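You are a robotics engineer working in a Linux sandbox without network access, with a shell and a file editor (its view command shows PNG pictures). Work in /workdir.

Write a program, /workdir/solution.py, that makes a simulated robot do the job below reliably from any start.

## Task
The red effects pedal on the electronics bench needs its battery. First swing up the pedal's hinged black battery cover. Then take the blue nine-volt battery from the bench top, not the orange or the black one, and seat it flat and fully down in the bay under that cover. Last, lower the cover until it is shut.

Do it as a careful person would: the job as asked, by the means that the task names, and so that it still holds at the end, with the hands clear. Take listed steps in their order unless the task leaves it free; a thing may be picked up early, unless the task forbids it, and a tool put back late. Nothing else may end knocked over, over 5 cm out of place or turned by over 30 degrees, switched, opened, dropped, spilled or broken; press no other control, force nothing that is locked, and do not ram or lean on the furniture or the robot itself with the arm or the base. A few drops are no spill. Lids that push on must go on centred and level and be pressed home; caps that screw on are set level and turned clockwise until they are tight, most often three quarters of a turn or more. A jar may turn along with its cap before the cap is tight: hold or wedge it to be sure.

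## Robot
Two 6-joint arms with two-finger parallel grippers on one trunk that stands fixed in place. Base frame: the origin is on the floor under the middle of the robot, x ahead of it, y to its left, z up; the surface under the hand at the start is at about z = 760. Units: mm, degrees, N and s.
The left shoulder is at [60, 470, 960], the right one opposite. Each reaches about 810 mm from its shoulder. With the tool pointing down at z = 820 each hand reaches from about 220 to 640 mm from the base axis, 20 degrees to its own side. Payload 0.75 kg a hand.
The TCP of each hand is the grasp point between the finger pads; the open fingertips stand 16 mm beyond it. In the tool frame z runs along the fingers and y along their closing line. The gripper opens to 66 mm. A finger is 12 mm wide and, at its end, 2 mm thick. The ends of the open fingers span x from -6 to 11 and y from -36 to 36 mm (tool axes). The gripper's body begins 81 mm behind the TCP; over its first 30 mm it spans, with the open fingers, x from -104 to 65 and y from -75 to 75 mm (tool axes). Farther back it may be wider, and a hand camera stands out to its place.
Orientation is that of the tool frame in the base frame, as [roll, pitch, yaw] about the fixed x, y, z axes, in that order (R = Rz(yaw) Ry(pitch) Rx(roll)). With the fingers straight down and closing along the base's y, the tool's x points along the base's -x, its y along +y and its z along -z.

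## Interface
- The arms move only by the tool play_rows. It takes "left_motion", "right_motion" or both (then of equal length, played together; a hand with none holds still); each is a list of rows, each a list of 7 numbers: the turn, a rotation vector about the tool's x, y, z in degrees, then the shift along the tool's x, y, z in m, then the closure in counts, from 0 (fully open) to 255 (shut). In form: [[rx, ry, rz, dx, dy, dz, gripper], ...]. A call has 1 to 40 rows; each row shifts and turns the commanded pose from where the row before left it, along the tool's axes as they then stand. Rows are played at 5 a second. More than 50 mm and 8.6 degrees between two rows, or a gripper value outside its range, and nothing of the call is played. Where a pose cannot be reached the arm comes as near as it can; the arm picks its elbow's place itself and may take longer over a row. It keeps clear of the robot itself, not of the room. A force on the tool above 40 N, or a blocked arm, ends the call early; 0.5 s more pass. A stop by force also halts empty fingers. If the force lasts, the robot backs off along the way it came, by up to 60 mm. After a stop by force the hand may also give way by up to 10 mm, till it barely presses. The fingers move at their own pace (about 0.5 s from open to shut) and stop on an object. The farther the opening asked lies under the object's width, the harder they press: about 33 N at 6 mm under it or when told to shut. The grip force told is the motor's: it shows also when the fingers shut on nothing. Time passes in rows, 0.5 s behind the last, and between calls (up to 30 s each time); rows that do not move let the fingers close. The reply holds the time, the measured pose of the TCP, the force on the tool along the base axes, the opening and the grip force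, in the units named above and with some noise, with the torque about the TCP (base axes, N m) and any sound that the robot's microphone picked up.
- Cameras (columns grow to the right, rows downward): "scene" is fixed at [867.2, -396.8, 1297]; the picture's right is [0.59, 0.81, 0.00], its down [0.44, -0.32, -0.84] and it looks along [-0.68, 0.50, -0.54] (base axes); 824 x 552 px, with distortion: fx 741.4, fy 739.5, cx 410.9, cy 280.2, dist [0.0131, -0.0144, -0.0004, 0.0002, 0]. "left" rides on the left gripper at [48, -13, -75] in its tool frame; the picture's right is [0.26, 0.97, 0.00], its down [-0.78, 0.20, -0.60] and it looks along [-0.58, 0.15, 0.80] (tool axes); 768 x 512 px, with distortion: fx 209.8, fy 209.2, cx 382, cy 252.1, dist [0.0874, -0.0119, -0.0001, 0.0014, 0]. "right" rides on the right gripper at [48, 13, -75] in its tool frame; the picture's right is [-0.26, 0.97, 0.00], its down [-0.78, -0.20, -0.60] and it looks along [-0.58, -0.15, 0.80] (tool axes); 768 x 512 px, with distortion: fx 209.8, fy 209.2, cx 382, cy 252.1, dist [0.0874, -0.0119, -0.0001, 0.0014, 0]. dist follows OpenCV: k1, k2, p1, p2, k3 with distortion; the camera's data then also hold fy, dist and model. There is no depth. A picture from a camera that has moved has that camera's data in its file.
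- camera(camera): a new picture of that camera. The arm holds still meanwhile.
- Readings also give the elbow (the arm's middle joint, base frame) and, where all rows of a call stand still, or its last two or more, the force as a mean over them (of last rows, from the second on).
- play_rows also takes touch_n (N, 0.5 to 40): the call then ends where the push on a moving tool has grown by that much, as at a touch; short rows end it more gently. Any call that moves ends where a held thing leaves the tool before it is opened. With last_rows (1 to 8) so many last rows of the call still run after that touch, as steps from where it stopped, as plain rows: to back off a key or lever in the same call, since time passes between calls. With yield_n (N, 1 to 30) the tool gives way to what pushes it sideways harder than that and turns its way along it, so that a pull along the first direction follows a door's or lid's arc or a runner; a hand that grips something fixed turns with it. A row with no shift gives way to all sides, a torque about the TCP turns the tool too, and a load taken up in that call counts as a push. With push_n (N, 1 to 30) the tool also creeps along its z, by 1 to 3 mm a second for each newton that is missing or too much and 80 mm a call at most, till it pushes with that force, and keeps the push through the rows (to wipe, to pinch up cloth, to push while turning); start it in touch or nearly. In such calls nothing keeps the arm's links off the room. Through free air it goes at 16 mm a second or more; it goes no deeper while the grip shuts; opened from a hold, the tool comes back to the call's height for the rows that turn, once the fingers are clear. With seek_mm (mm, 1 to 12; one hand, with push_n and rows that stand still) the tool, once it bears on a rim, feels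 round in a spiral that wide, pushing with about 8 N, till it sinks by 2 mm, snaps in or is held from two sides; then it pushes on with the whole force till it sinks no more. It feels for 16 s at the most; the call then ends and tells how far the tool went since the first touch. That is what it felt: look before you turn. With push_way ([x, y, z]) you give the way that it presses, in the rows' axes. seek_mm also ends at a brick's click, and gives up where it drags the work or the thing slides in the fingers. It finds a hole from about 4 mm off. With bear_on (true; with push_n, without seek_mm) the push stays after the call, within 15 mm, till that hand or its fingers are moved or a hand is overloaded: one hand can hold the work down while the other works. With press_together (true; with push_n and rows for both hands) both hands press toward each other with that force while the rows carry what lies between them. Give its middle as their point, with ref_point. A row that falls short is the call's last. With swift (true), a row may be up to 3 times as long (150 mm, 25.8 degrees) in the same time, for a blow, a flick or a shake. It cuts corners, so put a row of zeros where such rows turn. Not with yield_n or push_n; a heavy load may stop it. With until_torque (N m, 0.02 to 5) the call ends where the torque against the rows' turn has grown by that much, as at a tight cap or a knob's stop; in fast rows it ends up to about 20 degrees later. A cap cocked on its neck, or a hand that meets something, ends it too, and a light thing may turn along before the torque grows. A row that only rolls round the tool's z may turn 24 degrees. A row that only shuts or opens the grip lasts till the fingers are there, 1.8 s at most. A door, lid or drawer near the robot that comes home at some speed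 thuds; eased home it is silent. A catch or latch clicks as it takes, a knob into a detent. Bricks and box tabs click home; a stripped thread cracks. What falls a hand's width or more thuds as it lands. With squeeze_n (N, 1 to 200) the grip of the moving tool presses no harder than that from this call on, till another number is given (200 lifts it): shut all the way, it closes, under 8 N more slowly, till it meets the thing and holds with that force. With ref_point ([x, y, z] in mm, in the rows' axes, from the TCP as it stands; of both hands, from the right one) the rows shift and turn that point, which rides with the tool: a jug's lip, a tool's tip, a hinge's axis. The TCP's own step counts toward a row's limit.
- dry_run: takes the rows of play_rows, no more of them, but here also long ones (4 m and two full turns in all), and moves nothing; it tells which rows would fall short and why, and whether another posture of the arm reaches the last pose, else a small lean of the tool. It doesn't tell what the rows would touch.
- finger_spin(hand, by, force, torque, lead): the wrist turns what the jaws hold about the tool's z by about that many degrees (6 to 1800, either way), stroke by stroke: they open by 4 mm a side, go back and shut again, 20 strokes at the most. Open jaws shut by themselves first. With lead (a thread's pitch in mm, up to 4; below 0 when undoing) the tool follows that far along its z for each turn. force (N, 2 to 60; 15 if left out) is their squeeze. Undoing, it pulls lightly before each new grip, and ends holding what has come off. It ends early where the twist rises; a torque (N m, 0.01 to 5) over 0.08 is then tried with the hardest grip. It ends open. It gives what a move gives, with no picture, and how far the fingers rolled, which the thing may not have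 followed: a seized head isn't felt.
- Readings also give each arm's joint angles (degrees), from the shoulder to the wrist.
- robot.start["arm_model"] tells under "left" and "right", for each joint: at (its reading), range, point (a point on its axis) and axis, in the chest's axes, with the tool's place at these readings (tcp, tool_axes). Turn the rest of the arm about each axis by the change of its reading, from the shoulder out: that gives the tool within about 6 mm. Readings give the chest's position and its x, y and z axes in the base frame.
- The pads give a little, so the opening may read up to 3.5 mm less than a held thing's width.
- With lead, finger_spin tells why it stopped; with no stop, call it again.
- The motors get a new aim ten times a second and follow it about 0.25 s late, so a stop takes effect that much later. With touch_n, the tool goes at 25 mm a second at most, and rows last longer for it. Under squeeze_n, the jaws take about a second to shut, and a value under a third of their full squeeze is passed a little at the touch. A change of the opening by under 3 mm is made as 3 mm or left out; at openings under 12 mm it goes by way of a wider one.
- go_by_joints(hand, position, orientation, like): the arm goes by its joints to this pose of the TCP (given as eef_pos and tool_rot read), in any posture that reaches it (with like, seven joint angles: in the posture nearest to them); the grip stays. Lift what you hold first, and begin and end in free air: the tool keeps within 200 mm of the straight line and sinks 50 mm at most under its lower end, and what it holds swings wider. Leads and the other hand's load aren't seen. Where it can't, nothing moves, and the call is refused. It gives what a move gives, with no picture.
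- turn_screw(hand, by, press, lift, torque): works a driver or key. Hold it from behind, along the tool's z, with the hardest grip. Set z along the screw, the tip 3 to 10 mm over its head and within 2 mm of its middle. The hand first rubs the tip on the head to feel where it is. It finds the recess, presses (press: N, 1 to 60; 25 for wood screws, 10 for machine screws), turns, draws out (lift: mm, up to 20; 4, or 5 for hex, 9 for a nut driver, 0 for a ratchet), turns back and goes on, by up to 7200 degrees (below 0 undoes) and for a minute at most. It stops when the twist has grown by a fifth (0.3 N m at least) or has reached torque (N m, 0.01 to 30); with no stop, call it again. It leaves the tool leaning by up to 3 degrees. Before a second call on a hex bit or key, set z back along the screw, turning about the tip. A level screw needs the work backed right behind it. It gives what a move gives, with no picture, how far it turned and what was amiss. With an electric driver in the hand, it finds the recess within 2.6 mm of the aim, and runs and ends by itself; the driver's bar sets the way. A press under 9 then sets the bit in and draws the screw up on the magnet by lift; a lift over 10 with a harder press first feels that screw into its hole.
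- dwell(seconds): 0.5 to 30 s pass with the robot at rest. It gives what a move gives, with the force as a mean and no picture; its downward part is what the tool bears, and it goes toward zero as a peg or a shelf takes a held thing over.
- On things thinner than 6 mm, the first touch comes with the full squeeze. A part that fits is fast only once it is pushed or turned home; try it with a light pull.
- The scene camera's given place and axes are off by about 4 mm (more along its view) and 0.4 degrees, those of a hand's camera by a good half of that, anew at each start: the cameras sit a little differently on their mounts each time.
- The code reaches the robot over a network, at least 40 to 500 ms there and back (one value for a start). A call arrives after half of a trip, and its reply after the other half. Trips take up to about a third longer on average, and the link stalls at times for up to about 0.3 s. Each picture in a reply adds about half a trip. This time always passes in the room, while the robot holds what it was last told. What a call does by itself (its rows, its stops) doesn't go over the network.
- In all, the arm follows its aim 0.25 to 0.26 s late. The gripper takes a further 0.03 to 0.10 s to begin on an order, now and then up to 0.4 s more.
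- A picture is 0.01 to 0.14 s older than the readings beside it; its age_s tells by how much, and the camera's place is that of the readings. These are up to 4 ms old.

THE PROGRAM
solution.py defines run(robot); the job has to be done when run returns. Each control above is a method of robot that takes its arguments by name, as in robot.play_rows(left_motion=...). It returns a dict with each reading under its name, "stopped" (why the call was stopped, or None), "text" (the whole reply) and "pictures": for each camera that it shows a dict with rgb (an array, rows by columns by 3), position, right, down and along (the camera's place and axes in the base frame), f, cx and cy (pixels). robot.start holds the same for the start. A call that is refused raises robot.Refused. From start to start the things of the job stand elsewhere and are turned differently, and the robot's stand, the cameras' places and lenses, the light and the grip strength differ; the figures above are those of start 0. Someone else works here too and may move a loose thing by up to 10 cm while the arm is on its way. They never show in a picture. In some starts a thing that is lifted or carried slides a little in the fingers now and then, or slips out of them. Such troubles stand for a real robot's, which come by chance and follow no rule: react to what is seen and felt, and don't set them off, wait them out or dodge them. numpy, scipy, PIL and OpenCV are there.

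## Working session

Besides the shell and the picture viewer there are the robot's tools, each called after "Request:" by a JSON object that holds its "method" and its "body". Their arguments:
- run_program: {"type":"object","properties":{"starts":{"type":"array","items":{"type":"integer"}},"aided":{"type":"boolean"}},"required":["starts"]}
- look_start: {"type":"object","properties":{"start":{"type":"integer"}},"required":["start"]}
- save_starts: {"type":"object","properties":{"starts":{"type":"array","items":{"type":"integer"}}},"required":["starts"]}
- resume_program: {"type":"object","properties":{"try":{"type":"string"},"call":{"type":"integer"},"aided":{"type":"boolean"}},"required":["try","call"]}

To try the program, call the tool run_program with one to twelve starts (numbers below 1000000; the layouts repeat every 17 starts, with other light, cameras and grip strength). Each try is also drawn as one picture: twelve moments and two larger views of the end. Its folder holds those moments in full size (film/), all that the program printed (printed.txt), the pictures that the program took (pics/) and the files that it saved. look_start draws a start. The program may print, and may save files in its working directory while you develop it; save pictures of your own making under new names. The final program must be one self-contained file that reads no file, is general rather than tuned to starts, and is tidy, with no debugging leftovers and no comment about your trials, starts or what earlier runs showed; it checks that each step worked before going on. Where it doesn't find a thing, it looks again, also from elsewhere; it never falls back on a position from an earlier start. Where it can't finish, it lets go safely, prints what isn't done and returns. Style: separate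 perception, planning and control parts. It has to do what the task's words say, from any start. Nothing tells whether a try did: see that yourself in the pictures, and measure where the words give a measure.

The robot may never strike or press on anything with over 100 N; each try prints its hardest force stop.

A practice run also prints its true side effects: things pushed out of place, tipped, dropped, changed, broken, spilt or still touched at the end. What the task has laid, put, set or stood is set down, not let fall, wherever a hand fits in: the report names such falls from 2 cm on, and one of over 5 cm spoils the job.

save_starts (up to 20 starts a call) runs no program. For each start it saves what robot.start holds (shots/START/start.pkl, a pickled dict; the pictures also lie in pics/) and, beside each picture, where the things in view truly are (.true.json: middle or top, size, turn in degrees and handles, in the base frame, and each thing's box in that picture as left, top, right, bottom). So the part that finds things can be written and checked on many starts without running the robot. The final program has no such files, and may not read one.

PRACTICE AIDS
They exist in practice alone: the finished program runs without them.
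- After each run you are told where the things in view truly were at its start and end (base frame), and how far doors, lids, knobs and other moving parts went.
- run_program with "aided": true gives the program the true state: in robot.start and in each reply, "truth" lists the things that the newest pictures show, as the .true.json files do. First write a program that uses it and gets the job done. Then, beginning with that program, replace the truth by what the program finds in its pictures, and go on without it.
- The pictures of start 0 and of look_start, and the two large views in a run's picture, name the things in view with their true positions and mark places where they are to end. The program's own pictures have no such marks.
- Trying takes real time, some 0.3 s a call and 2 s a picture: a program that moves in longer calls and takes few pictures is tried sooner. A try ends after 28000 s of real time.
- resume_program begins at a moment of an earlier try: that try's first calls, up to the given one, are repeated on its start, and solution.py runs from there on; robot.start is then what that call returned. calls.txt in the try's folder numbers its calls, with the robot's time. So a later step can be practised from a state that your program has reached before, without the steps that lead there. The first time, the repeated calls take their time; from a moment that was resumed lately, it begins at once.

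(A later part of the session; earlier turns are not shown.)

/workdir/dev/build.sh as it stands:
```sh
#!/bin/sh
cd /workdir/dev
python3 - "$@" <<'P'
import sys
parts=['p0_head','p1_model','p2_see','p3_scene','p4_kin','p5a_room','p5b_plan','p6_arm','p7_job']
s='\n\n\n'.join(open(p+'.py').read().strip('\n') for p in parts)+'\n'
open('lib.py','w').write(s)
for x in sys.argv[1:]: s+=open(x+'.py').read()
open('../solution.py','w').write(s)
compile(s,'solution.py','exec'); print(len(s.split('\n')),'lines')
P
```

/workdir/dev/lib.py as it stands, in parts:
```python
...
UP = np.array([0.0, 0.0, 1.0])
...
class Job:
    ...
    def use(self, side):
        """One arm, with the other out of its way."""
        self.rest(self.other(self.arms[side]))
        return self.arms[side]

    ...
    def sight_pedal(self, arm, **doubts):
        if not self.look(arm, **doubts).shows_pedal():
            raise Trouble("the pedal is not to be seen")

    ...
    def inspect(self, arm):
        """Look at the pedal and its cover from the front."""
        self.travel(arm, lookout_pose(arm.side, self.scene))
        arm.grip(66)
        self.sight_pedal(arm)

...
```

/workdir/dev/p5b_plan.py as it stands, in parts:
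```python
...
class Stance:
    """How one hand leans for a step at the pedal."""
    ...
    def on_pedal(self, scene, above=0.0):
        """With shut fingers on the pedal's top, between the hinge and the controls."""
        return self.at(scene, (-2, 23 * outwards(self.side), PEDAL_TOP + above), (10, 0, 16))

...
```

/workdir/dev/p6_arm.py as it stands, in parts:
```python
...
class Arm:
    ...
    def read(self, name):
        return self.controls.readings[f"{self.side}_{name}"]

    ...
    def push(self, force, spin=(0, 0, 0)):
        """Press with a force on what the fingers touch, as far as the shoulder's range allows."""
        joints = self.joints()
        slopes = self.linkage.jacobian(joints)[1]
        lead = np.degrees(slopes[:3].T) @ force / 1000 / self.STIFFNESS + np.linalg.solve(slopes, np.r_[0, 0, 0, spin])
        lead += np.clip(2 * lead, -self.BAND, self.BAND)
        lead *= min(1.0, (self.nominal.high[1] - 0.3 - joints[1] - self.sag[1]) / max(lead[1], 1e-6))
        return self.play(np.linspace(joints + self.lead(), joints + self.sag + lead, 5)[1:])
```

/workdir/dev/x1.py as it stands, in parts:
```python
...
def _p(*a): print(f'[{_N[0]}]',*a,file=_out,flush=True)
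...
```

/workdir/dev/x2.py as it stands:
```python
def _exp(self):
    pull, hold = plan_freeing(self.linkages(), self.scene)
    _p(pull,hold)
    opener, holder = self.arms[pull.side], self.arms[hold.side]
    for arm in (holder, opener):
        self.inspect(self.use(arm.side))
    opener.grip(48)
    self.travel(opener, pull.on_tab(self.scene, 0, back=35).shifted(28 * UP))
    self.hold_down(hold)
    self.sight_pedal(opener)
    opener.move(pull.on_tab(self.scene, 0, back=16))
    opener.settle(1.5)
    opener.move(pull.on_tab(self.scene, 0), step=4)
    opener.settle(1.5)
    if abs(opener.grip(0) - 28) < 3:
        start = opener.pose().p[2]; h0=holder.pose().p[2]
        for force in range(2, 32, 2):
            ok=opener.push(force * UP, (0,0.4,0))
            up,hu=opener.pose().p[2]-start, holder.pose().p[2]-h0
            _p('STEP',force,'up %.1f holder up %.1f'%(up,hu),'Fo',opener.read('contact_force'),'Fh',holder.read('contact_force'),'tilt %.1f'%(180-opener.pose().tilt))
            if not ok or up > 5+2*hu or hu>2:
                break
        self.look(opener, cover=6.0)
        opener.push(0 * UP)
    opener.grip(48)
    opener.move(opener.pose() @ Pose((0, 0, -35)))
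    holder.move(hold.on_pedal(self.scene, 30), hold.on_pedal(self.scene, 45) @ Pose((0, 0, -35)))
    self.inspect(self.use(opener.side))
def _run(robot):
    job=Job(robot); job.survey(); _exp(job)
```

Request:
{"method": "run_program", "body": {"starts": [13,10,2,6], "aided": true}}

```text
start 13: the program ran to its end; ended at 107 s after 46 calls; force stops 0; side effects: none; picture: runs/014_start13/film.png
truly, at the start (base frame, mm): overdrive battery cover middle [521.0, -50.0, 802.0], turned to -0.0 degrees (shut 0.0, open 100.0); nine-volt battery middle [454.0, 26.0, 768.0], turned -29.0 degrees; overdrive battery bay top [527.0, -50.0, 778.0], turned -90.0 degrees; pick punch lever middle [555.0, -320.0, 903.0], turned to -0.0 degrees (shut 0.0, open 50.0); battery tester load button middle [514.0, 160.0, 792.0], slid to -0.0 (shut 0.0, open 3.0); celluloid strip middle [570.0, -185.0, 762.0], turned -84.0 degrees; celluloid strip middle [570.0, -185.0, 761.0], turned -90.0 degrees; battery tester middle [550.0, 160.0, 779.0], turned -90.0 degrees; overdrive footswitch middle [584.0, -50.0, 810.0], slid to -0.0 (shut 0.0, open 3.0); overdrive level knob middle [616.0, -72.0, 813.0], turned to 135.0 degrees (shut 0.0, open 270.0); overdrive pedal middle [570.0, -50.0, 782.0], turned -90.0 degrees; nine-volt battery middle [585.0, 60.0, 768.0], turned -82.0 degrees; overdrive drive knob middle [616.0, -28.0, 813.0], turned to 67.5 degrees (shut 0.0, open 270.0); second red patch lead plug middle [510.0, 293.0, 766.0], turned -179.0 degrees; metronome pendulum middle [544.0, -502.0, 884.0], turned to 0.0 degrees (shut -30.0, open 30.0); metronome tempo weight middle [541.0, -501.0, 873.0], slid to -0.0 (shut 0.0, open 80.0)
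truly, at the end (base frame, mm): overdrive battery cover middle [521.0, -50.0, 802.0], turned to -0.0 degrees (shut 0.0, open 100.0); nine-volt battery middle [454.0, 26.0, 768.0], turned -29.0 degrees; overdrive battery bay top [527.0, -50.0, 778.0], turned -90.0 degrees; overdrive footswitch middle [584.0, -50.0, 810.0], slid to -0.0 (shut 0.0, open 3.0); overdrive pedal middle [570.0, -50.0, 782.0], turned -90.0 degrees; overdrive level knob middle [616.0, -72.0, 813.0], turned to 135.0 degrees (shut 0.0, open 270.0); overdrive drive knob middle [616.0, -28.0, 813.0], turned to 67.5 degrees (shut 0.0, open 270.0); nine-volt battery middle [585.0, 60.0, 768.0], turned -82.0 degrees; celluloid strip middle [570.0, -185.0, 762.0], turned -84.0 degrees; celluloid strip middle [570.0, -185.0, 761.0], turned -90.0 degrees; battery tester load button middle [514.0, 160.0, 792.0], slid to -0.0 (shut 0.0, open 3.0); battery tester middle [550.0, 160.0, 779.0], turned -90.0 degrees; vacuum tube middle [706.0, 40.0, 821.0], turned -90.0 degrees; pick punch lever middle [555.0, -320.0, 903.0], turned to -0.0 degrees (shut 0.0, open 50.0); vacuum tube middle [706.0, 90.0, 821.0], turned -90.0 degrees; wired jack plug middle [710.0, -195.0, 796.0], turned -90.0 degrees
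truly, parts that move: overdrive battery cover turns from 0 (shut) to 100 (open) degrees: -0 at the start, -0 to 0.2 on the way, -0 at the end; pick punch lever turns from 0 (shut) to 50 (open) degrees: -0 at the start, -0 to -0 on the way, -0 at the end; battery tester load button slides from 0 (shut) to 3 (open) mm: -0 at the start, -0 to -0 on the way, -0 at the end; overdrive footswitch slides from 0 (shut) to 3 (open) mm: -0 at the start, -0 to -0 on the way, -0 at the end; overdrive level knob turns from 0 (shut) to 270 (open) degrees: 135 at the start, 135 to 135 on the way, 135 at the end; overdrive drive knob turns from 0 (shut) to 270 (open) degrees: 67.5 at the start, 67.5 to 67.5 on the way, 67.5 at the end; metronome pendulum turns from -30 (shut) to 30 (open) degrees: 0 at the start, 0 to 0 on the way, 0 at the end; metronome tempo weight slides from 0 (shut) to 80 (open) mm: -0 at the start, -0 to -0 on the way, -0 at the end

start 10: the program ran to its end; ended at 72 s after 38 calls; force stops 1, the hardest at 40 N; side effects: none; picture: runs/014_start10/film.png
truly, at the start (base frame, mm): overdrive battery cover middle [521.0, -50.0, 802.0], turned to -0.0 degrees (shut 0.0, open 100.0); nine-volt battery middle [419.0, 75.0, 768.0], turned 129.0 degrees; overdrive battery bay top [527.0, -50.0, 778.0], turned -90.0 degrees; battery tester load button middle [514.0, 160.0, 792.0], slid to -0.0 (shut 0.0, open 3.0); battery tester middle [550.0, 160.0, 779.0], turned -90.0 degrees; second red patch lead plug middle [510.0, 293.0, 766.0], turned -179.0 degrees; nine-volt battery middle [585.0, 60.0, 768.0], turned -82.0 degrees; second blue patch lead plug middle [580.0, 283.0, 766.0], turned -179.0 degrees; pick punch lever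 middle [555.0, -320.0, 903.0], turned to -0.0 degrees (shut 0.0, open 50.0); overdrive footswitch middle [584.0, -50.0, 810.0], slid to -0.0 (shut 0.0, open 3.0); overdrive drive knob middle [616.0, -28.0, 813.0], turned to 67.5 degrees (shut 0.0, open 270.0); celluloid strip middle [570.0, -185.0, 762.0], turned -84.0 degrees; overdrive pedal middle [570.0, -50.0, 782.0], turned -90.0 degrees; celluloid strip middle [570.0, -185.0, 761.0], turned -90.0 degrees; overdrive level knob middle [616.0, -72.0, 813.0], turned to 135.0 degrees (shut 0.0, open 270.0); vacuum tube middle [706.0, 140.0, 821.0], turned -90.0 degrees
truly, at the end (base frame, mm): overdrive battery cover middle [521.0, -50.0, 802.0], turned to -0.0 degrees (shut 0.0, open 100.0); nine-volt battery middle [419.0, 75.0, 768.0], turned 129.0 degrees; overdrive battery bay top [527.0, -50.0, 778.0], turned -90.0 degrees; overdrive footswitch middle [584.0, -50.0, 810.0], slid to -0.0 (shut 0.0, open 3.0); overdrive pedal middle [570.0, -50.0, 782.0], turned -90.0 degrees; overdrive drive knob middle [616.0, -28.0, 813.0], turned to 67.5 degrees (shut 0.0, open 270.0); overdrive level knob middle [616.0, -72.0, 813.0], turned to 135.0 degrees (shut 0.0, open 270.0); nine-volt battery middle [585.0, 60.0, 768.0], turned -82.0 degrees; celluloid strip middle [570.0, -185.0, 762.0], turned -84.0 degrees; celluloid strip middle [570.0, -185.0, 761.0], turned -90.0 degrees; battery tester load button middle [514.0, 160.0, 792.0], slid to -0.0 (shut 0.0, open 3.0); battery tester middle [550.0, 160.0, 779.0], turned -90.0 degrees; pick punch lever middle [555.0, -320.0, 903.0], turned to -0.0 degrees (shut 0.0, open 50.0); vacuum tube middle [706.0, 40.0, 821.0], turned -90.0 degrees; vacuum tube middle [706.0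, 90.0, 821.0], turned -90.0 degrees; wired jack plug middle [710.0, -194.0, 796.0], turned -90.0 degrees
truly, parts that move: overdrive battery cover turns from 0 (shut) to 100 (open) degrees: -0 at the start, -0 to -0 on the way, -0 at the end; battery tester load button slides from 0 (shut) to 3 (open) mm: -0 at the start, -0 to -0 on the way, -0 at the end; pick punch lever turns from 0 (shut) to 50 (open) degrees: -0 at the start, -0 to -0 on the way, -0 at the end; overdrive footswitch slides from 0 (shut) to 3 (open) mm: -0 at the start, -0 to -0 on the way, -0 at the end; overdrive drive knob turns from 0 (shut) to 270 (open) degrees: 67.5 at the start, 67.5 to 67.5 on the way, 67.5 at the end; overdrive level knob turns from 0 (shut) to 270 (open) degrees: 135 at the start, 135 to 135 on the way, 135 at the end; metronome pendulum turns from -30 (shut) to 30 (open) degrees: 0 at the start, 0 to 0 on the way, 0 at the end; metronome tempo weight slides from 0 (shut) to 80 (open) mm: -0 at the start, -0 to -0 on the way, -0 at the end

start 2: the program ran to its end; ended at 79 s after 40 calls; force stops 0; side effects: none; picture: runs/014_start2/film.png
truly, at the start (base frame, mm): overdrive battery cover middle [521.0, -50.0, 802.0], turned to -0.0 degrees (shut 0.0, open 100.0); nine-volt battery middle [431.0, 139.0, 768.0], turned 1.0 degrees; overdrive battery bay top [527.0, -50.0, 778.0], turned -90.0 degrees; battery tester load button middle [514.0, 160.0, 792.0], slid to -0.0 (shut 0.0, open 3.0); battery tester middle [550.0, 160.0, 779.0], turned -90.0 degrees; pick punch lever middle [555.0, -320.0, 903.0], turned to -0.0 degrees (shut 0.0, open 50.0); second red patch lead plug middle [510.0, 293.0, 766.0], turned -179.0 degrees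; nine-volt battery middle [585.0, 60.0, 768.0], turned -82.0 degrees; overdrive footswitch middle [584.0, -50.0, 810.0], slid to -0.0 (shut 0.0, open 3.0); second blue patch lead plug middle [580.0, 283.0, 766.0], turned -179.0 degrees; overdrive drive knob middle [616.0, -28.0, 813.0], turned to 67.5 degrees (shut 0.0, open 270.0); overdrive pedal middle [570.0, -50.0, 782.0], turned -90.0 degrees; celluloid strip middle [570.0, -185.0, 762.0], turned -84.0 degrees; celluloid strip middle [570.0, -185.0, 761.0], turned -90.0 degrees; overdrive level knob middle [616.0, -72.0, 813.0], turned to 135.0 degrees (shut 0.0, open 270.0); vacuum tube middle [706.0, 140.0, 821.0], turned -90.0 degrees
truly, at the end (base frame, mm): overdrive battery cover middle [522.0, -51.0, 809.0], turned to 10.9 degrees (shut 0.0, open 100.0); nine-volt battery middle [431.0, 139.0, 768.0], turned 1.0 degrees; overdrive battery bay top [527.0, -51.0, 778.0], turned -90.0 degrees; overdrive footswitch middle [584.0, -50.0, 810.0], slid to -0.0 (shut 0.0, open 3.0); overdrive pedal middle [570.0, -50.0, 782.0], turned -90.0 degrees; overdrive level knob middle [616.0, -72.0, 813.0], turned to 135.0 degrees (shut 0.0, open 270.0); overdrive drive knob middle [616.0, -28.0, 813.0], turned to 67.5 degrees (shut 0.0, open 270.0); nine-volt battery middle [585.0, 60.0, 768.0], turned -82.0 degrees; celluloid strip middle [570.0, -185.0, 762.0], turned -84.0 degrees; celluloid strip middle [570.0, -185.0, 761.0], turned -90.0 degrees; battery tester load button middle [514.0, 160.0, 792.0], slid to -0.0 (shut 0.0, open 3.0); battery tester middle [550.0, 160.0, 779.0], turned -90.0 degrees; pick punch lever middle [555.0, -320.0, 903.0], turned to -0.0 degrees (shut 0.0, open 50.0); vacuum tube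 middle [706.0, 40.0, 821.0], turned -90.0 degrees; wired jack plug middle [710.0, -195.0, 796.0], turned -90.0 degrees; solder reel middle [727.0, -70.0, 786.0], turned -90.0 degrees
truly, parts that move: overdrive battery cover turns from 0 (shut) to 100 (open) degrees: -0 at the start, -0 to 10.9 on the way, 10.9 at the end; battery tester load button slides from 0 (shut) to 3 (open) mm: -0 at the start, -0 to -0 on the way, -0 at the end; pick punch lever turns from 0 (shut) to 50 (open) degrees: -0 at the start, -0 to -0 on the way, -0 at the end; overdrive footswitch slides from 0 (shut) to 3 (open) mm: -0 at the start, -0 to -0 on the way, -0 at the end; overdrive drive knob turns from 0 (shut) to 270 (open) degrees: 67.5 at the start, 67.5 to 67.5 on the way, 67.5 at the end; overdrive level knob turns from 0 (shut) to 270 (open) degrees: 135 at the start, 135 to 135 on the way, 135 at the end

start 6: the program ran to its end; ended at 87 s after 42 calls; force stops 0; side effects: none; picture: runs/014_start6/film.png
truly, at the start (base frame, mm): overdrive battery cover middle [521.0, -50.0, 802.0], turned to -0.0 degrees (shut 0.0, open 100.0); nine-volt battery middle [446.0, 28.0, 768.0], turned 62.0 degrees; overdrive battery bay top [527.0, -50.0, 778.0], turned -90.0 degrees; battery tester load button middle [514.0, 160.0, 792.0], slid to -0.0 (shut 0.0, open 3.0); battery tester middle [550.0, 160.0, 779.0], turned -90.0 degrees; nine-volt battery middle [585.0, 60.0, 768.0], turned -82.0 degrees; overdrive footswitch middle [584.0, -50.0, 810.0], slid to -0.0 (shut 0.0, open 3.0); overdrive pedal middle [570.0, -50.0, 782.0], turned -90.0 degrees; overdrive drive knob middle [616.0, -28.0, 813.0], turned to 67.5 degrees (shut 0.0, open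 270.0); pick punch lever middle [555.0, -320.0, 903.0], turned to -0.0 degrees (shut 0.0, open 50.0); second red patch lead plug middle [510.0, 293.0, 766.0], turned -179.0 degrees; overdrive level knob middle [616.0, -72.0, 813.0], turned to 135.0 degrees (shut 0.0, open 270.0); second blue patch lead plug middle [580.0, 283.0, 766.0], turned -179.0 degrees; vacuum tube middle [706.0, 90.0, 821.0], turned -90.0 degrees; vacuum tube middle [706.0, 40.0, 821.0], turned -90.0 degrees; vacuum tube middle [706.0, 140.0, 821.0], turned -90.0 degrees
truly, at the end (base frame, mm): overdrive battery cover middle [522.0, -50.0, 807.0], turned to 8.2 degrees (shut 0.0, open 100.0); nine-volt battery middle [446.0, 28.0, 768.0], turned 62.0 degrees; overdrive battery bay top [528.0, -50.0, 778.0], turned -90.0 degrees; overdrive footswitch middle [585.0, -50.0, 810.0], slid to -0.0 (shut 0.0, open 3.0); overdrive pedal middle [571.0, -50.0, 782.0], turned -90.0 degrees; overdrive level knob middle [617.0, -72.0, 813.0], turned to 135.0 degrees (shut 0.0, open 270.0); overdrive drive knob middle [617.0, -28.0, 813.0], turned to 67.5 degrees (shut 0.0, open 270.0); nine-volt battery middle [585.0, 60.0, 768.0], turned -82.0 degrees; celluloid strip middle [570.0, -185.0, 762.0], turned -84.0 degrees; celluloid strip middle [570.0, -185.0, 761.0], turned -90.0 degrees; battery tester load button middle [514.0, 160.0, 792.0], slid to -0.0 (shut 0.0, open 3.0); battery tester middle [550.0, 160.0, 779.0], turned -90.0 degrees; pick punch lever middle [555.0, -320.0, 903.0], turned to -0.0 degrees (shut 0.0, open 50.0); vacuum tube middle [706.0, 40.0, 821.0], turned -90.0 degrees; wired jack plug middle [710.0, -195.0, 796.0], turned -90.0 degrees; solder reel middle [727.0, -70.0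, 786.0], turned -90.0 degrees
truly, parts that move: overdrive battery cover turns from 0 (shut) to 100 (open) degrees: -0 at the start, -0 to 8.3 on the way, 8.2 at the end; battery tester load button slides from 0 (shut) to 3 (open) mm: -0 at the start, -0 to -0 on the way, -0 at the end; overdrive footswitch slides from 0 (shut) to 3 (open) mm: -0 at the start, -0 to -0 on the way, -0 at the end; overdrive drive knob turns from 0 (shut) to 270 (open) degrees: 67.5 at the start, 67.5 to 67.5 on the way, 67.5 at the end; pick punch lever turns from 0 (shut) to 50 (open) degrees: -0 at the start, -0 to -0 on the way, -0 at the end; overdrive level knob turns from 0 (shut) to 270 (open) degrees: 135 at the start, 135 to 135 on the way, 135 at the end
```

```bash
cd /workdir/runs; for s in 13 10 2 6; do echo "--- $s"; grep -E "STEP|Stance|!!|push l|push r.*-[12]|grip" 014_start$s/trace.txt | grep -v "push r \[ *0. *0. *[0-9]" | cut -c1-170; done
```

```text
--- 13
[0] Stance(side='right', tilt=45, heading=0.0) Stance(side='left', tilt=50, heading=-75)
[9]  grip r 48 47.9
[10] == hold_down Stance(side='left', tilt=50, heading=-75) t 31.5
[14]  grip l 0 0.0
[18]  push l [ -0.  -0. -14.] at [564.9 -33.1  64. ] F [-14.4, 10.8, 20.4] lead [-0.1  3.1  1.7 -1.3  0.2 -0.7] q2 65.3 open 0.0 other z [69.5]
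[19]  push l [ -0.  -0. -22.] at [564.9 -33.1  64. ] F [1.3, -0.6, 27.0] lead [-0.1  4.5  1.8 -1.8  0.5  0. ] q2 65.2 open 0.0 other z [69.4]
[24]  grip r 0 27.7
[25] STEP 2 up 0.7 holder up 0.1 Fo [-5.9, -9.8, -6.2] Fh [0.2, 0.0, 25.8] tilt 44.0
[26] STEP 4 up 1.0 holder up 0.1 Fo [2.6, 5.8, -11.5] Fh [0.3, -0.1, 27.1] tilt 43.5
[27] STEP 6 up 1.2 holder up 0.1 Fo [-3.6, -5.4, -13.6] Fh [0.4, 0.9, 27.4] tilt 42.7
[28] STEP 8 up 1.5 holder up 0.1 Fo [0.1, 5.1, -14.3] Fh [0.1, 0.3, 26.4] tilt 42.3
[29] STEP 10 up 1.7 holder up 0.1 Fo [-4.3, -6.6, -16.1] Fh [-0.2, -0.5, 26.8] tilt 41.8
[30] STEP 12 up 2.0 holder up 0.1 Fo [-5.7, -7.6, -19.6] Fh [0.5, -1.0, 26.4] tilt 41.2
[31] STEP 14 up 3.4 holder up 0.6 Fo [-5.1, -7.2, -20.7] Fh [0.1, 0.4, 28.0] tilt 40.8
[32] STEP 16 up 3.8 holder up 0.8 Fo [-4.0, -0.9, -21.8] Fh [0.2, 0.0, 27.1] tilt 40.6
[33] STEP 18 up 5.1 holder up 1.3 Fo [-5.7, -5.1, -21.8] Fh [-13.0, 8.2, 27.1] tilt 40.1
[34] STEP 20 up 6.3 holder up 1.9 Fo [-6.3, -5.2, -24.3] Fh [-9.7, 6.2, 26.5] tilt 40.0
[35] STEP 22 up 8.6 holder up 2.8 Fo [-5.6, -4.9, -25.5] Fh [-6.2, 4.0, 27.0] tilt 39.6
[39]  grip r 48 47.9
[44]  grip r 66 65.8
--- 10
[0] Stance(side='left', tilt=50, heading=0.0) Stance(side='right', tilt=46, heading=85)
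[9]  grip l 48 47.9
[10] == hold_down Stance(side='right', tilt=46, heading=85) t 22.9
[14]  grip r 0 0.0
[18]  push r [ -0.  -0. -14.] at [563.5 -72.   63.8] F [2.4, 1.4, 19.0] lead [-0.   2.7  1.3 -2.1 -0.1  0.4] q2 54.9 open 0.0 other z [66.9]
[19]  push r [ -0.  -0. -22.] at [563.1 -71.9  63.5] F [-6.1, -3.5, 26.3] lead [-0.   4.   1.7 -2.6 -0.1 -0.3] q2 54.9 open 0.0 other z [66.8]
[26]  grip l 0 29.0
[27]   !! play_rows stopped in row 4 (left hand): the force on the tool passed its limit at 40 N (the readings are from after the stop); the commanded pose is now the mea
[27]  push l [0. 0. 2.] at [476.4 -51.2  44.5] F [8.5, -20.1, -0.5] lead [ 0.   0.1 -0.1  0.   0.1 -0. ] q2 68.1 open 29.0 other z [59.7]
[27] STEP 2 up 0.3 holder up 0.4 Fo [8.5, -20.1, -0.5] Fh [-6.5, -4.0, 1.0] tilt 48.7
[30]  push l [0. 0. 0.] at [477.  -50.3  44.6] F [1.2, -1.1, -2.9] lead [ 0.1 -0.8  0.6 -0.8 -0.5  0.9] q2 68.0 open 29.0 other z [59.9]
[31]  grip l 48 47.9
[36]  grip l 66 66.1
--- 2
[0] Stance(side='left', tilt=50, heading=0.0) Stance(side='right', tilt=46, heading=85)
[9]  grip l 48 48.0
[10] == hold_down Stance(side='right', tilt=46, heading=85) t 27.3
[14]  grip r 0 0.0
[18]  push r [ -0.  -0. -14.] at [562.4 -80.2  62.1] F [14.0, 5.6, 18.7] lead [-0.1  2.5  1.3 -2.2  0.1  0.3] q2 53.9 open 0.0 other z [67.2]
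[19]  push r [ -0.  -0. -22.] at [562.5 -80.2  61.8] F [18.1, 7.7, 26.4] lead [ 0.   3.8  1.9 -2.3 -0.1 -0.1] q2 53.9 open 0.0 other z [66.9]
[26]  grip l 0 29.1
[27]  push l [0. 0. 2.] at [471.7 -54.9  43.9] F [-3.0, 5.7, -4.9] lead [-0.1 -1.8  0.4 -0.5 -0.1  0.4] q2 67.7 open 29.1 other z [70.2]
[27] STEP 2 up 0.2 holder up 0.1 Fo [-3.0, 5.7, -4.9] Fh [8.9, 3.4, 27.4] tilt 50.3
[28]  push l [0. 0. 4.] at [471.6 -55.   47.7] F [-9.0, 15.7, -4.6] lead [-0.1 -2.6  0.9 -0.9 -0.8  1.1] q2 67.7 open 29.1 other z [70.1]
[28] STEP 4 up 4.0 holder up 0.0 Fo [-9.0, 15.7, -4.6] Fh [6.4, 3.5, 26.2] tilt 49.6
[29]  push l [0. 0. 6.] at [472.3 -56.2  55.6] F [-11.9, 17.9, -4.5] lead [-0.2 -3.   1.5 -1.3 -1.3  1.1] q2 67.7 open 29.3 other z [70.1]
[29] STEP 6 up 11.9 holder up 0.0 Fo [-11.9, 17.9, -4.5] Fh [6.5, 2.4, 26.5] tilt 49.4
[32]  push l [0. 0. 0.] at [472.6 -56.   58.3] F [1.1, -4.2, 0.5] lead [ 0.1 -0.8  0.9 -0.3 -0.4  0.5] q2 67.6 open 29.1 other z [70.1]
[33]  grip l 48 48.2
[38]  grip l 66 66.0
--- 6
[0] Stance(side='left', tilt=50, heading=0.0) Stance(side='right', tilt=46, heading=85)
[9]  grip l 48 48.1
[10] == hold_down Stance(side='right', tilt=46, heading=85) t 28.1
[14]  grip r 0 0.0
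[18]  push r [ -0.  -0. -14.] at [562.2 -67.4  64.2] F [-1.7, -1.1, 20.5] lead [-0.1  2.6  1.5 -1.9 -0.2 -0.3] q2 55.7 open 0.0 other z [65.4]
[19]  push r [ -0.  -0. -22.] at [562.1 -67.4  64.2] F [0.2, 1.0, 27.4] lead [ 0.   3.9  2.  -2.4 -0.2 -0.3] q2 55.7 open 0.0 other z [65.2]
[27]  grip l 0 29.3
[28]  push l [0. 0. 2.] at [474.7 -50.3  44. ] F [-10.3, 17.9, -4.1] lead [-0.2 -1.8  0.4 -0.6 -0.3  0.6] q2 67.6 open 29.3 other z [61.9]
[28] STEP 2 up -0.0 holder up 0.1 Fo [-10.3, 17.9, -4.1] Fh [3.5, 2.1, 27.9] tilt 49.1
[29]  push l [0. 0. 4.] at [474.6 -50.2  44.1] F [-1.5, 1.4, -9.8] lead [-0.2 -2.6  0.2 -0.7 -0.3  0.6] q2 67.6 open 29.3 other z [61.9]
[29] STEP 4 up 0.1 holder up 0.1 Fo [-1.5, 1.4, -9.8] Fh [3.6, 1.0, 27.7] tilt 48.6
[30]  push l [0. 0. 6.] at [474.5 -50.3  44.5] F [-12.4, 19.9, -9.7] lead [-0.2 -3.   0.3 -1.5 -0.4  0.7] q2 67.6 open 29.3 other z [61.9]
[30] STEP 6 up 0.5 holder up 0.1 Fo [-12.4, 19.9, -9.7] Fh [4.3, 1.7, 25.1] tilt 48.0
[31]  push l [0. 0. 8.] at [474.9 -51.1  50.5] F [-9.0, 10.7, -7.1] lead [-0.4 -3.2  0.5 -1.1 -0.9  0.6] q2 67.5 open 29.6 other z [61.8]
[31] STEP 8 up 6.5 holder up -0.0 Fo [-9.0, 10.7, -7.1] Fh [2.8, 0.9, 26.6] tilt 48.3
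[34]  push l [0. 0. 0.] at [476.3 -51.   55.6] F [-9.0, 14.3, 1.8] lead [-0.  -0.8  1.  -0.4 -0.5  0.7] q2 67.3 open 29.3 other z [61.7]
[35]  grip l 48 48.4
[40]  grip l 66 66.1
```

```bash
cd /workdir/dev; python3 - <<'P'
s=open('x2.py').read()
s=s.replace("    _p(pull,hold)\n","""    if pull.side=='right': pull,hold=Stance('left',50,0.0),Stance('right',46,85)
    else: pull,hold=Stance('right',45,0.0),Stance('left',50,-75)
    _p(pull,hold)
""").replace("(0,0.4,0)","(0,0.2,0)")
open('x2.py','w').write(s)
P
./build.sh x1 x2
```

```text
1552 lines
```

Request:
{"method": "run_program", "body": {"starts": [13,2], "aided": true}}

```text
start 13: the program ran to its end; ended at 115 s after 57 calls; force stops 0; side effects: none; picture: runs/015_start13/film.png
truly, at the start (base frame, mm): overdrive battery cover middle [521.0, -50.0, 802.0], turned to -0.0 degrees (shut 0.0, open 100.0); nine-volt battery middle [454.0, 26.0, 768.0], turned -29.0 degrees; overdrive battery bay top [527.0, -50.0, 778.0], turned -90.0 degrees; pick punch lever middle [555.0, -320.0, 903.0], turned to -0.0 degrees (shut 0.0, open 50.0); battery tester load button middle [514.0, 160.0, 792.0], slid to -0.0 (shut 0.0, open 3.0); celluloid strip middle [570.0, -185.0, 762.0], turned -84.0 degrees; celluloid strip middle [570.0, -185.0, 761.0], turned -90.0 degrees; battery tester middle [550.0, 160.0, 779.0], turned -90.0 degrees; overdrive footswitch middle [584.0, -50.0, 810.0], slid to -0.0 (shut 0.0, open 3.0); overdrive level knob middle [616.0, -72.0, 813.0], turned to 135.0 degrees (shut 0.0, open 270.0); overdrive pedal middle [570.0, -50.0, 782.0], turned -90.0 degrees; nine-volt battery middle [585.0, 60.0, 768.0], turned -82.0 degrees; overdrive drive knob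 middle [616.0, -28.0, 813.0], turned to 67.5 degrees (shut 0.0, open 270.0); second red patch lead plug middle [510.0, 293.0, 766.0], turned -179.0 degrees; metronome pendulum middle [544.0, -502.0, 884.0], turned to 0.0 degrees (shut -30.0, open 30.0); metronome tempo weight middle [541.0, -501.0, 873.0], slid to -0.0 (shut 0.0, open 80.0)
truly, at the end (base frame, mm): overdrive battery cover middle [521.0, -53.0, 802.0], turned to -0.0 degrees (shut 0.0, open 100.0); nine-volt battery middle [454.0, 26.0, 768.0], turned -29.0 degrees; overdrive battery bay top [527.0, -53.0, 778.0], turned -89.0 degrees; overdrive footswitch middle [584.0, -52.0, 810.0], slid to -0.0 (shut 0.0, open 3.0); overdrive pedal middle [570.0, -52.0, 782.0], turned -89.0 degrees; overdrive drive knob middle [616.0, -29.0, 813.0], turned to 67.5 degrees (shut 0.0, open 270.0); overdrive level knob middle [617.0, -73.0, 813.0], turned to 135.0 degrees (shut 0.0, open 270.0); nine-volt battery middle [585.0, 60.0, 768.0], turned -82.0 degrees; celluloid strip middle [570.0, -185.0, 762.0], turned -84.0 degrees; celluloid strip middle [570.0, -185.0, 761.0], turned -90.0 degrees; battery tester load button middle [514.0, 160.0, 792.0], slid to -0.0 (shut 0.0, open 3.0); battery tester middle [550.0, 160.0, 779.0], turned -90.0 degrees; pick punch lever middle [555.0, -320.0, 903.0], turned to -0.0 degrees (shut 0.0, open 50.0); vacuum tube middle [706.0, 40.0, 821.0], turned -90.0 degrees; vacuum tube middle [706.0, 90.0, 821.0], turned -90.0 degrees; wired jack plug middle [710.0, -195.0, 796.0], turned -90.0 degrees
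truly, parts that move: overdrive battery cover turns from 0 (shut) to 100 (open) degrees: -0 at the start, -0 to 0.2 on the way, -0 at the end; pick punch lever turns from 0 (shut) to 50 (open) degrees: -0 at the start, -0 to -0 on the way, -0 at the end; battery tester load button slides from 0 (shut) to 3 (open) mm: -0 at the start, -0 to -0 on the way, -0 at the end; overdrive footswitch slides from 0 (shut) to 3 (open) mm: -0 at the start, -0 to -0 on the way, -0 at the end; overdrive level knob turns from 0 (shut) to 270 (open) degrees: 135 at the start, 135 to 135 on the way, 135 at the end; overdrive drive knob turns from 0 (shut) to 270 (open) degrees: 67.5 at the start, 67.5 to 67.5 on the way, 67.5 at the end; metronome pendulum turns from -30 (shut) to 30 (open) degrees: 0 at the start, 0 to 0 on the way, 0 at the end; metronome tempo weight slides from 0 (shut) to 80 (open) mm: -0 at the start, -0 to -0 on the way, -0 at the end

start 2: the program ran to its end; ended at 78 s after 44 calls; force stops 0; side effects: none; picture: runs/015_start2/film.png
truly, at the start (base frame, mm): overdrive battery cover middle [521.0, -50.0, 802.0], turned to -0.0 degrees (shut 0.0, open 100.0); nine-volt battery middle [431.0, 139.0, 768.0], turned 1.0 degrees; overdrive battery bay top [527.0, -50.0, 778.0], turned -90.0 degrees; battery tester load button middle [514.0, 160.0, 792.0], slid to -0.0 (shut 0.0, open 3.0); battery tester middle [550.0, 160.0, 779.0], turned -90.0 degrees; pick punch lever middle [555.0, -320.0, 903.0], turned to -0.0 degrees (shut 0.0, open 50.0); second red patch lead plug middle [510.0, 293.0, 766.0], turned -179.0 degrees; nine-volt battery middle [585.0, 60.0, 768.0], turned -82.0 degrees; overdrive footswitch middle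 [584.0, -50.0, 810.0], slid to -0.0 (shut 0.0, open 3.0); second blue patch lead plug middle [580.0, 283.0, 766.0], turned -179.0 degrees; overdrive drive knob middle [616.0, -28.0, 813.0], turned to 67.5 degrees (shut 0.0, open 270.0); overdrive pedal middle [570.0, -50.0, 782.0], turned -90.0 degrees; celluloid strip middle [570.0, -185.0, 762.0], turned -84.0 degrees; celluloid strip middle [570.0, -185.0, 761.0], turned -90.0 degrees; overdrive level knob middle [616.0, -72.0, 813.0], turned to 135.0 degrees (shut 0.0, open 270.0); vacuum tube middle [706.0, 140.0, 821.0], turned -90.0 degrees
truly, at the end (base frame, mm): overdrive battery cover middle [522.0, -48.0, 808.0], turned to 8.8 degrees (shut 0.0, open 100.0); nine-volt battery middle [431.0, 139.0, 768.0], turned 1.0 degrees; overdrive battery bay top [528.0, -48.0, 778.0], turned -91.0 degrees; overdrive footswitch middle [585.0, -49.0, 810.0], slid to -0.0 (shut 0.0, open 3.0); overdrive pedal middle [571.0, -49.0, 782.0], turned -91.0 degrees; overdrive level knob middle [617.0, -71.0, 813.0], turned to 135.0 degrees (shut 0.0, open 270.0); overdrive drive knob middle [617.0, -27.0, 813.0], turned to 67.5 degrees (shut 0.0, open 270.0); nine-volt battery middle [585.0, 60.0, 768.0], turned -82.0 degrees; celluloid strip middle [570.0, -185.0, 762.0], turned -84.0 degrees; celluloid strip middle [570.0, -185.0, 761.0], turned -90.0 degrees; battery tester load button middle [514.0, 160.0, 792.0], slid to -0.0 (shut 0.0, open 3.0); battery tester middle [550.0, 160.0, 779.0], turned -90.0 degrees; vacuum tube middle [706.0, 40.0, 821.0], turned -90.0 degrees; pick punch lever middle [555.0, -320.0, 903.0], turned to -0.0 degrees (shut 0.0, open 50.0); vacuum tube middle [706.0, 90.0, 821.0], turned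 -90.0 degrees; wired jack plug middle [710.0, -195.0, 796.0], turned -90.0 degrees
truly, parts that move: overdrive battery cover turns from 0 (shut) to 100 (open) degrees: -0 at the start, -0 to 8.9 on the way, 8.8 at the end; battery tester load button slides from 0 (shut) to 3 (open) mm: -0 at the start, -0 to -0 on the way, -0 at the end; pick punch lever turns from 0 (shut) to 50 (open) degrees: -0 at the start, -0 to -0 on the way, -0 at the end; overdrive footswitch slides from 0 (shut) to 3 (open) mm: -0 at the start, -0 to -0 on the way, -0 at the end; overdrive drive knob turns from 0 (shut) to 270 (open) degrees: 67.5 at the start, 67.5 to 67.5 on the way, 67.5 at the end; overdrive level knob turns from 0 (shut) to 270 (open) degrees: 135 at the start, 135 to 135 on the way, 135 at the end; metronome pendulum turns from -30 (shut) to 30 (open) degrees: 0 at the start, 0 to 0 on the way, 0 at the end; metronome tempo weight slides from 0 (shut) to 80 (open) mm: -0 at the start, -0 to -0 on the way, -0 at the end
```

```bash
cd /workdir/runs; for s in 13 2; do echo "--- $s"; grep -E "STEP|Stance|!!|push .*-22|grip" 015_start$s/trace.txt | grep -v "push . \[ *0. *0. *[0-9]" | cut -c1-170; done
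```

```text
--- 13
[0] Stance(side='left', tilt=50, heading=0.0) Stance(side='right', tilt=46, heading=85)
[9]  grip l 48 47.9
[10] == hold_down Stance(side='right', tilt=46, heading=85) t 29.8
[14]  grip r 0 0.0
[21]  push r [ -0.  -0. -22.] at [564.8 -86.6  60.3] F [8.6, 5.1, 23.4] lead [-0.   3.8  1.7 -2.7  0.4  0.1] q2 53.0 open 0.0 other z [63.5]
[38]  grip l 0 29.4
[39] STEP 2 up -0.1 holder up 0.0 Fo [-5.7, 5.7, -4.4] Fh [2.6, 1.9, 25.3] tilt 49.6
[40] STEP 4 up -0.1 holder up 0.0 Fo [7.7, -22.0, -10.4] Fh [2.6, 0.9, 24.0] tilt 49.4
[41] STEP 6 up -0.2 holder up 0.0 Fo [2.6, -11.3, -12.8] Fh [3.1, 1.3, 24.6] tilt 49.6
[42] STEP 8 up -0.3 holder up -0.1 Fo [13.2, -31.4, -14.2] Fh [2.7, 1.2, 23.8] tilt 49.5
[43] STEP 10 up -0.1 holder up 0.0 Fo [-0.4, -4.8, -14.6] Fh [2.8, 0.4, 25.4] tilt 49.3
[44] STEP 12 up 0.1 holder up 0.1 Fo [0.9, -7.6, -17.4] Fh [2.3, 0.6, 23.7] tilt 49.1
[45] STEP 14 up 0.8 holder up 0.3 Fo [-2.0, -2.9, -17.8] Fh [1.6, 0.7, 25.6] tilt 48.9
[46] STEP 16 up 5.2 holder up 2.5 Fo [0.5, -7.4, -18.4] Fh [1.7, 0.0, 24.6] tilt 49.2
[50]  grip l 48 47.9
[55]  grip l 66 66.1
--- 2
[0] Stance(side='right', tilt=45, heading=0.0) Stance(side='left', tilt=50, heading=-75)
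[9]  grip r 48 48.0
[10] == hold_down Stance(side='left', tilt=50, heading=-75) t 23.6
[14]  grip l 0 0.0
[20]  push l [ -0.  -0. -22.] at [560.3 -31.9  63.5] F [-15.0, 10.0, 26.8] lead [-0.1  4.3  2.2 -1.4  0.2 -1. ] q2 64.0 open 0.0 other z [61.9]
[27]  grip r 0 27.9
[28] STEP 2 up 0.0 holder up 0.0 Fo [-0.7, 1.6, -5.3] Fh [-6.0, 3.8, 26.3] tilt 45.2
[29] STEP 4 up 0.3 holder up 0.0 Fo [-2.9, -1.6, -9.1] Fh [-4.9, 3.4, 26.8] tilt 44.8
[30] STEP 6 up 0.9 holder up 0.0 Fo [-4.8, -5.0, -11.1] Fh [-4.4, 3.3, 27.4] tilt 44.6
[31] STEP 8 up 1.2 holder up 0.0 Fo [-6.2, -10.0, -13.3] Fh [-3.4, 3.3, 26.2] tilt 44.4
[32] STEP 10 up 1.6 holder up -0.1 Fo [-5.4, -6.1, -12.2] Fh [-2.6, 2.3, 26.6] tilt 44.3
[33] STEP 12 up 8.7 holder up -0.1 Fo [-9.7, -10.7, -10.6] Fh [-1.6, 0.9, 26.5] tilt 44.5
[37]  grip r 48 47.9
[42]  grip r 66 65.9
```

```bash
cd /workdir/dev; python3 - <<'P'
s=open('x2.py').read()
s=s.replace("""    if pull.side=='right': pull,hold=Stance('left',50,0.0),Stance('right',46,85)
    else: pull,hold=Stance('right',45,0.0),Stance('left',50,-75)
""","").replace("    self.sight_pedal(opener)\n","    holder.push(-27*UP)\n    self.sight_pedal(opener)\n").replace("hu>2","hu>3")
s=s.replace("    self.inspect(self.use(opener.side))\n","").replace("    for arm in (holder, opener):","    for arm in (holder, opener):")
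open('x2.py','w').write(s)
s=open('p6_arm.py').read()
s=s.replace("np.clip(2 * lead,","np.clip(lead,")
open('p6_arm.py','w').write(s)
s=open('p5b_plan.py').read()
s=s.replace("(-2, 23 * outwards","(-4, 23 * outwards")
open('p5b_plan.py','w').write(s)
P
./build.sh x1 x2
```

```text
1550 lines
```

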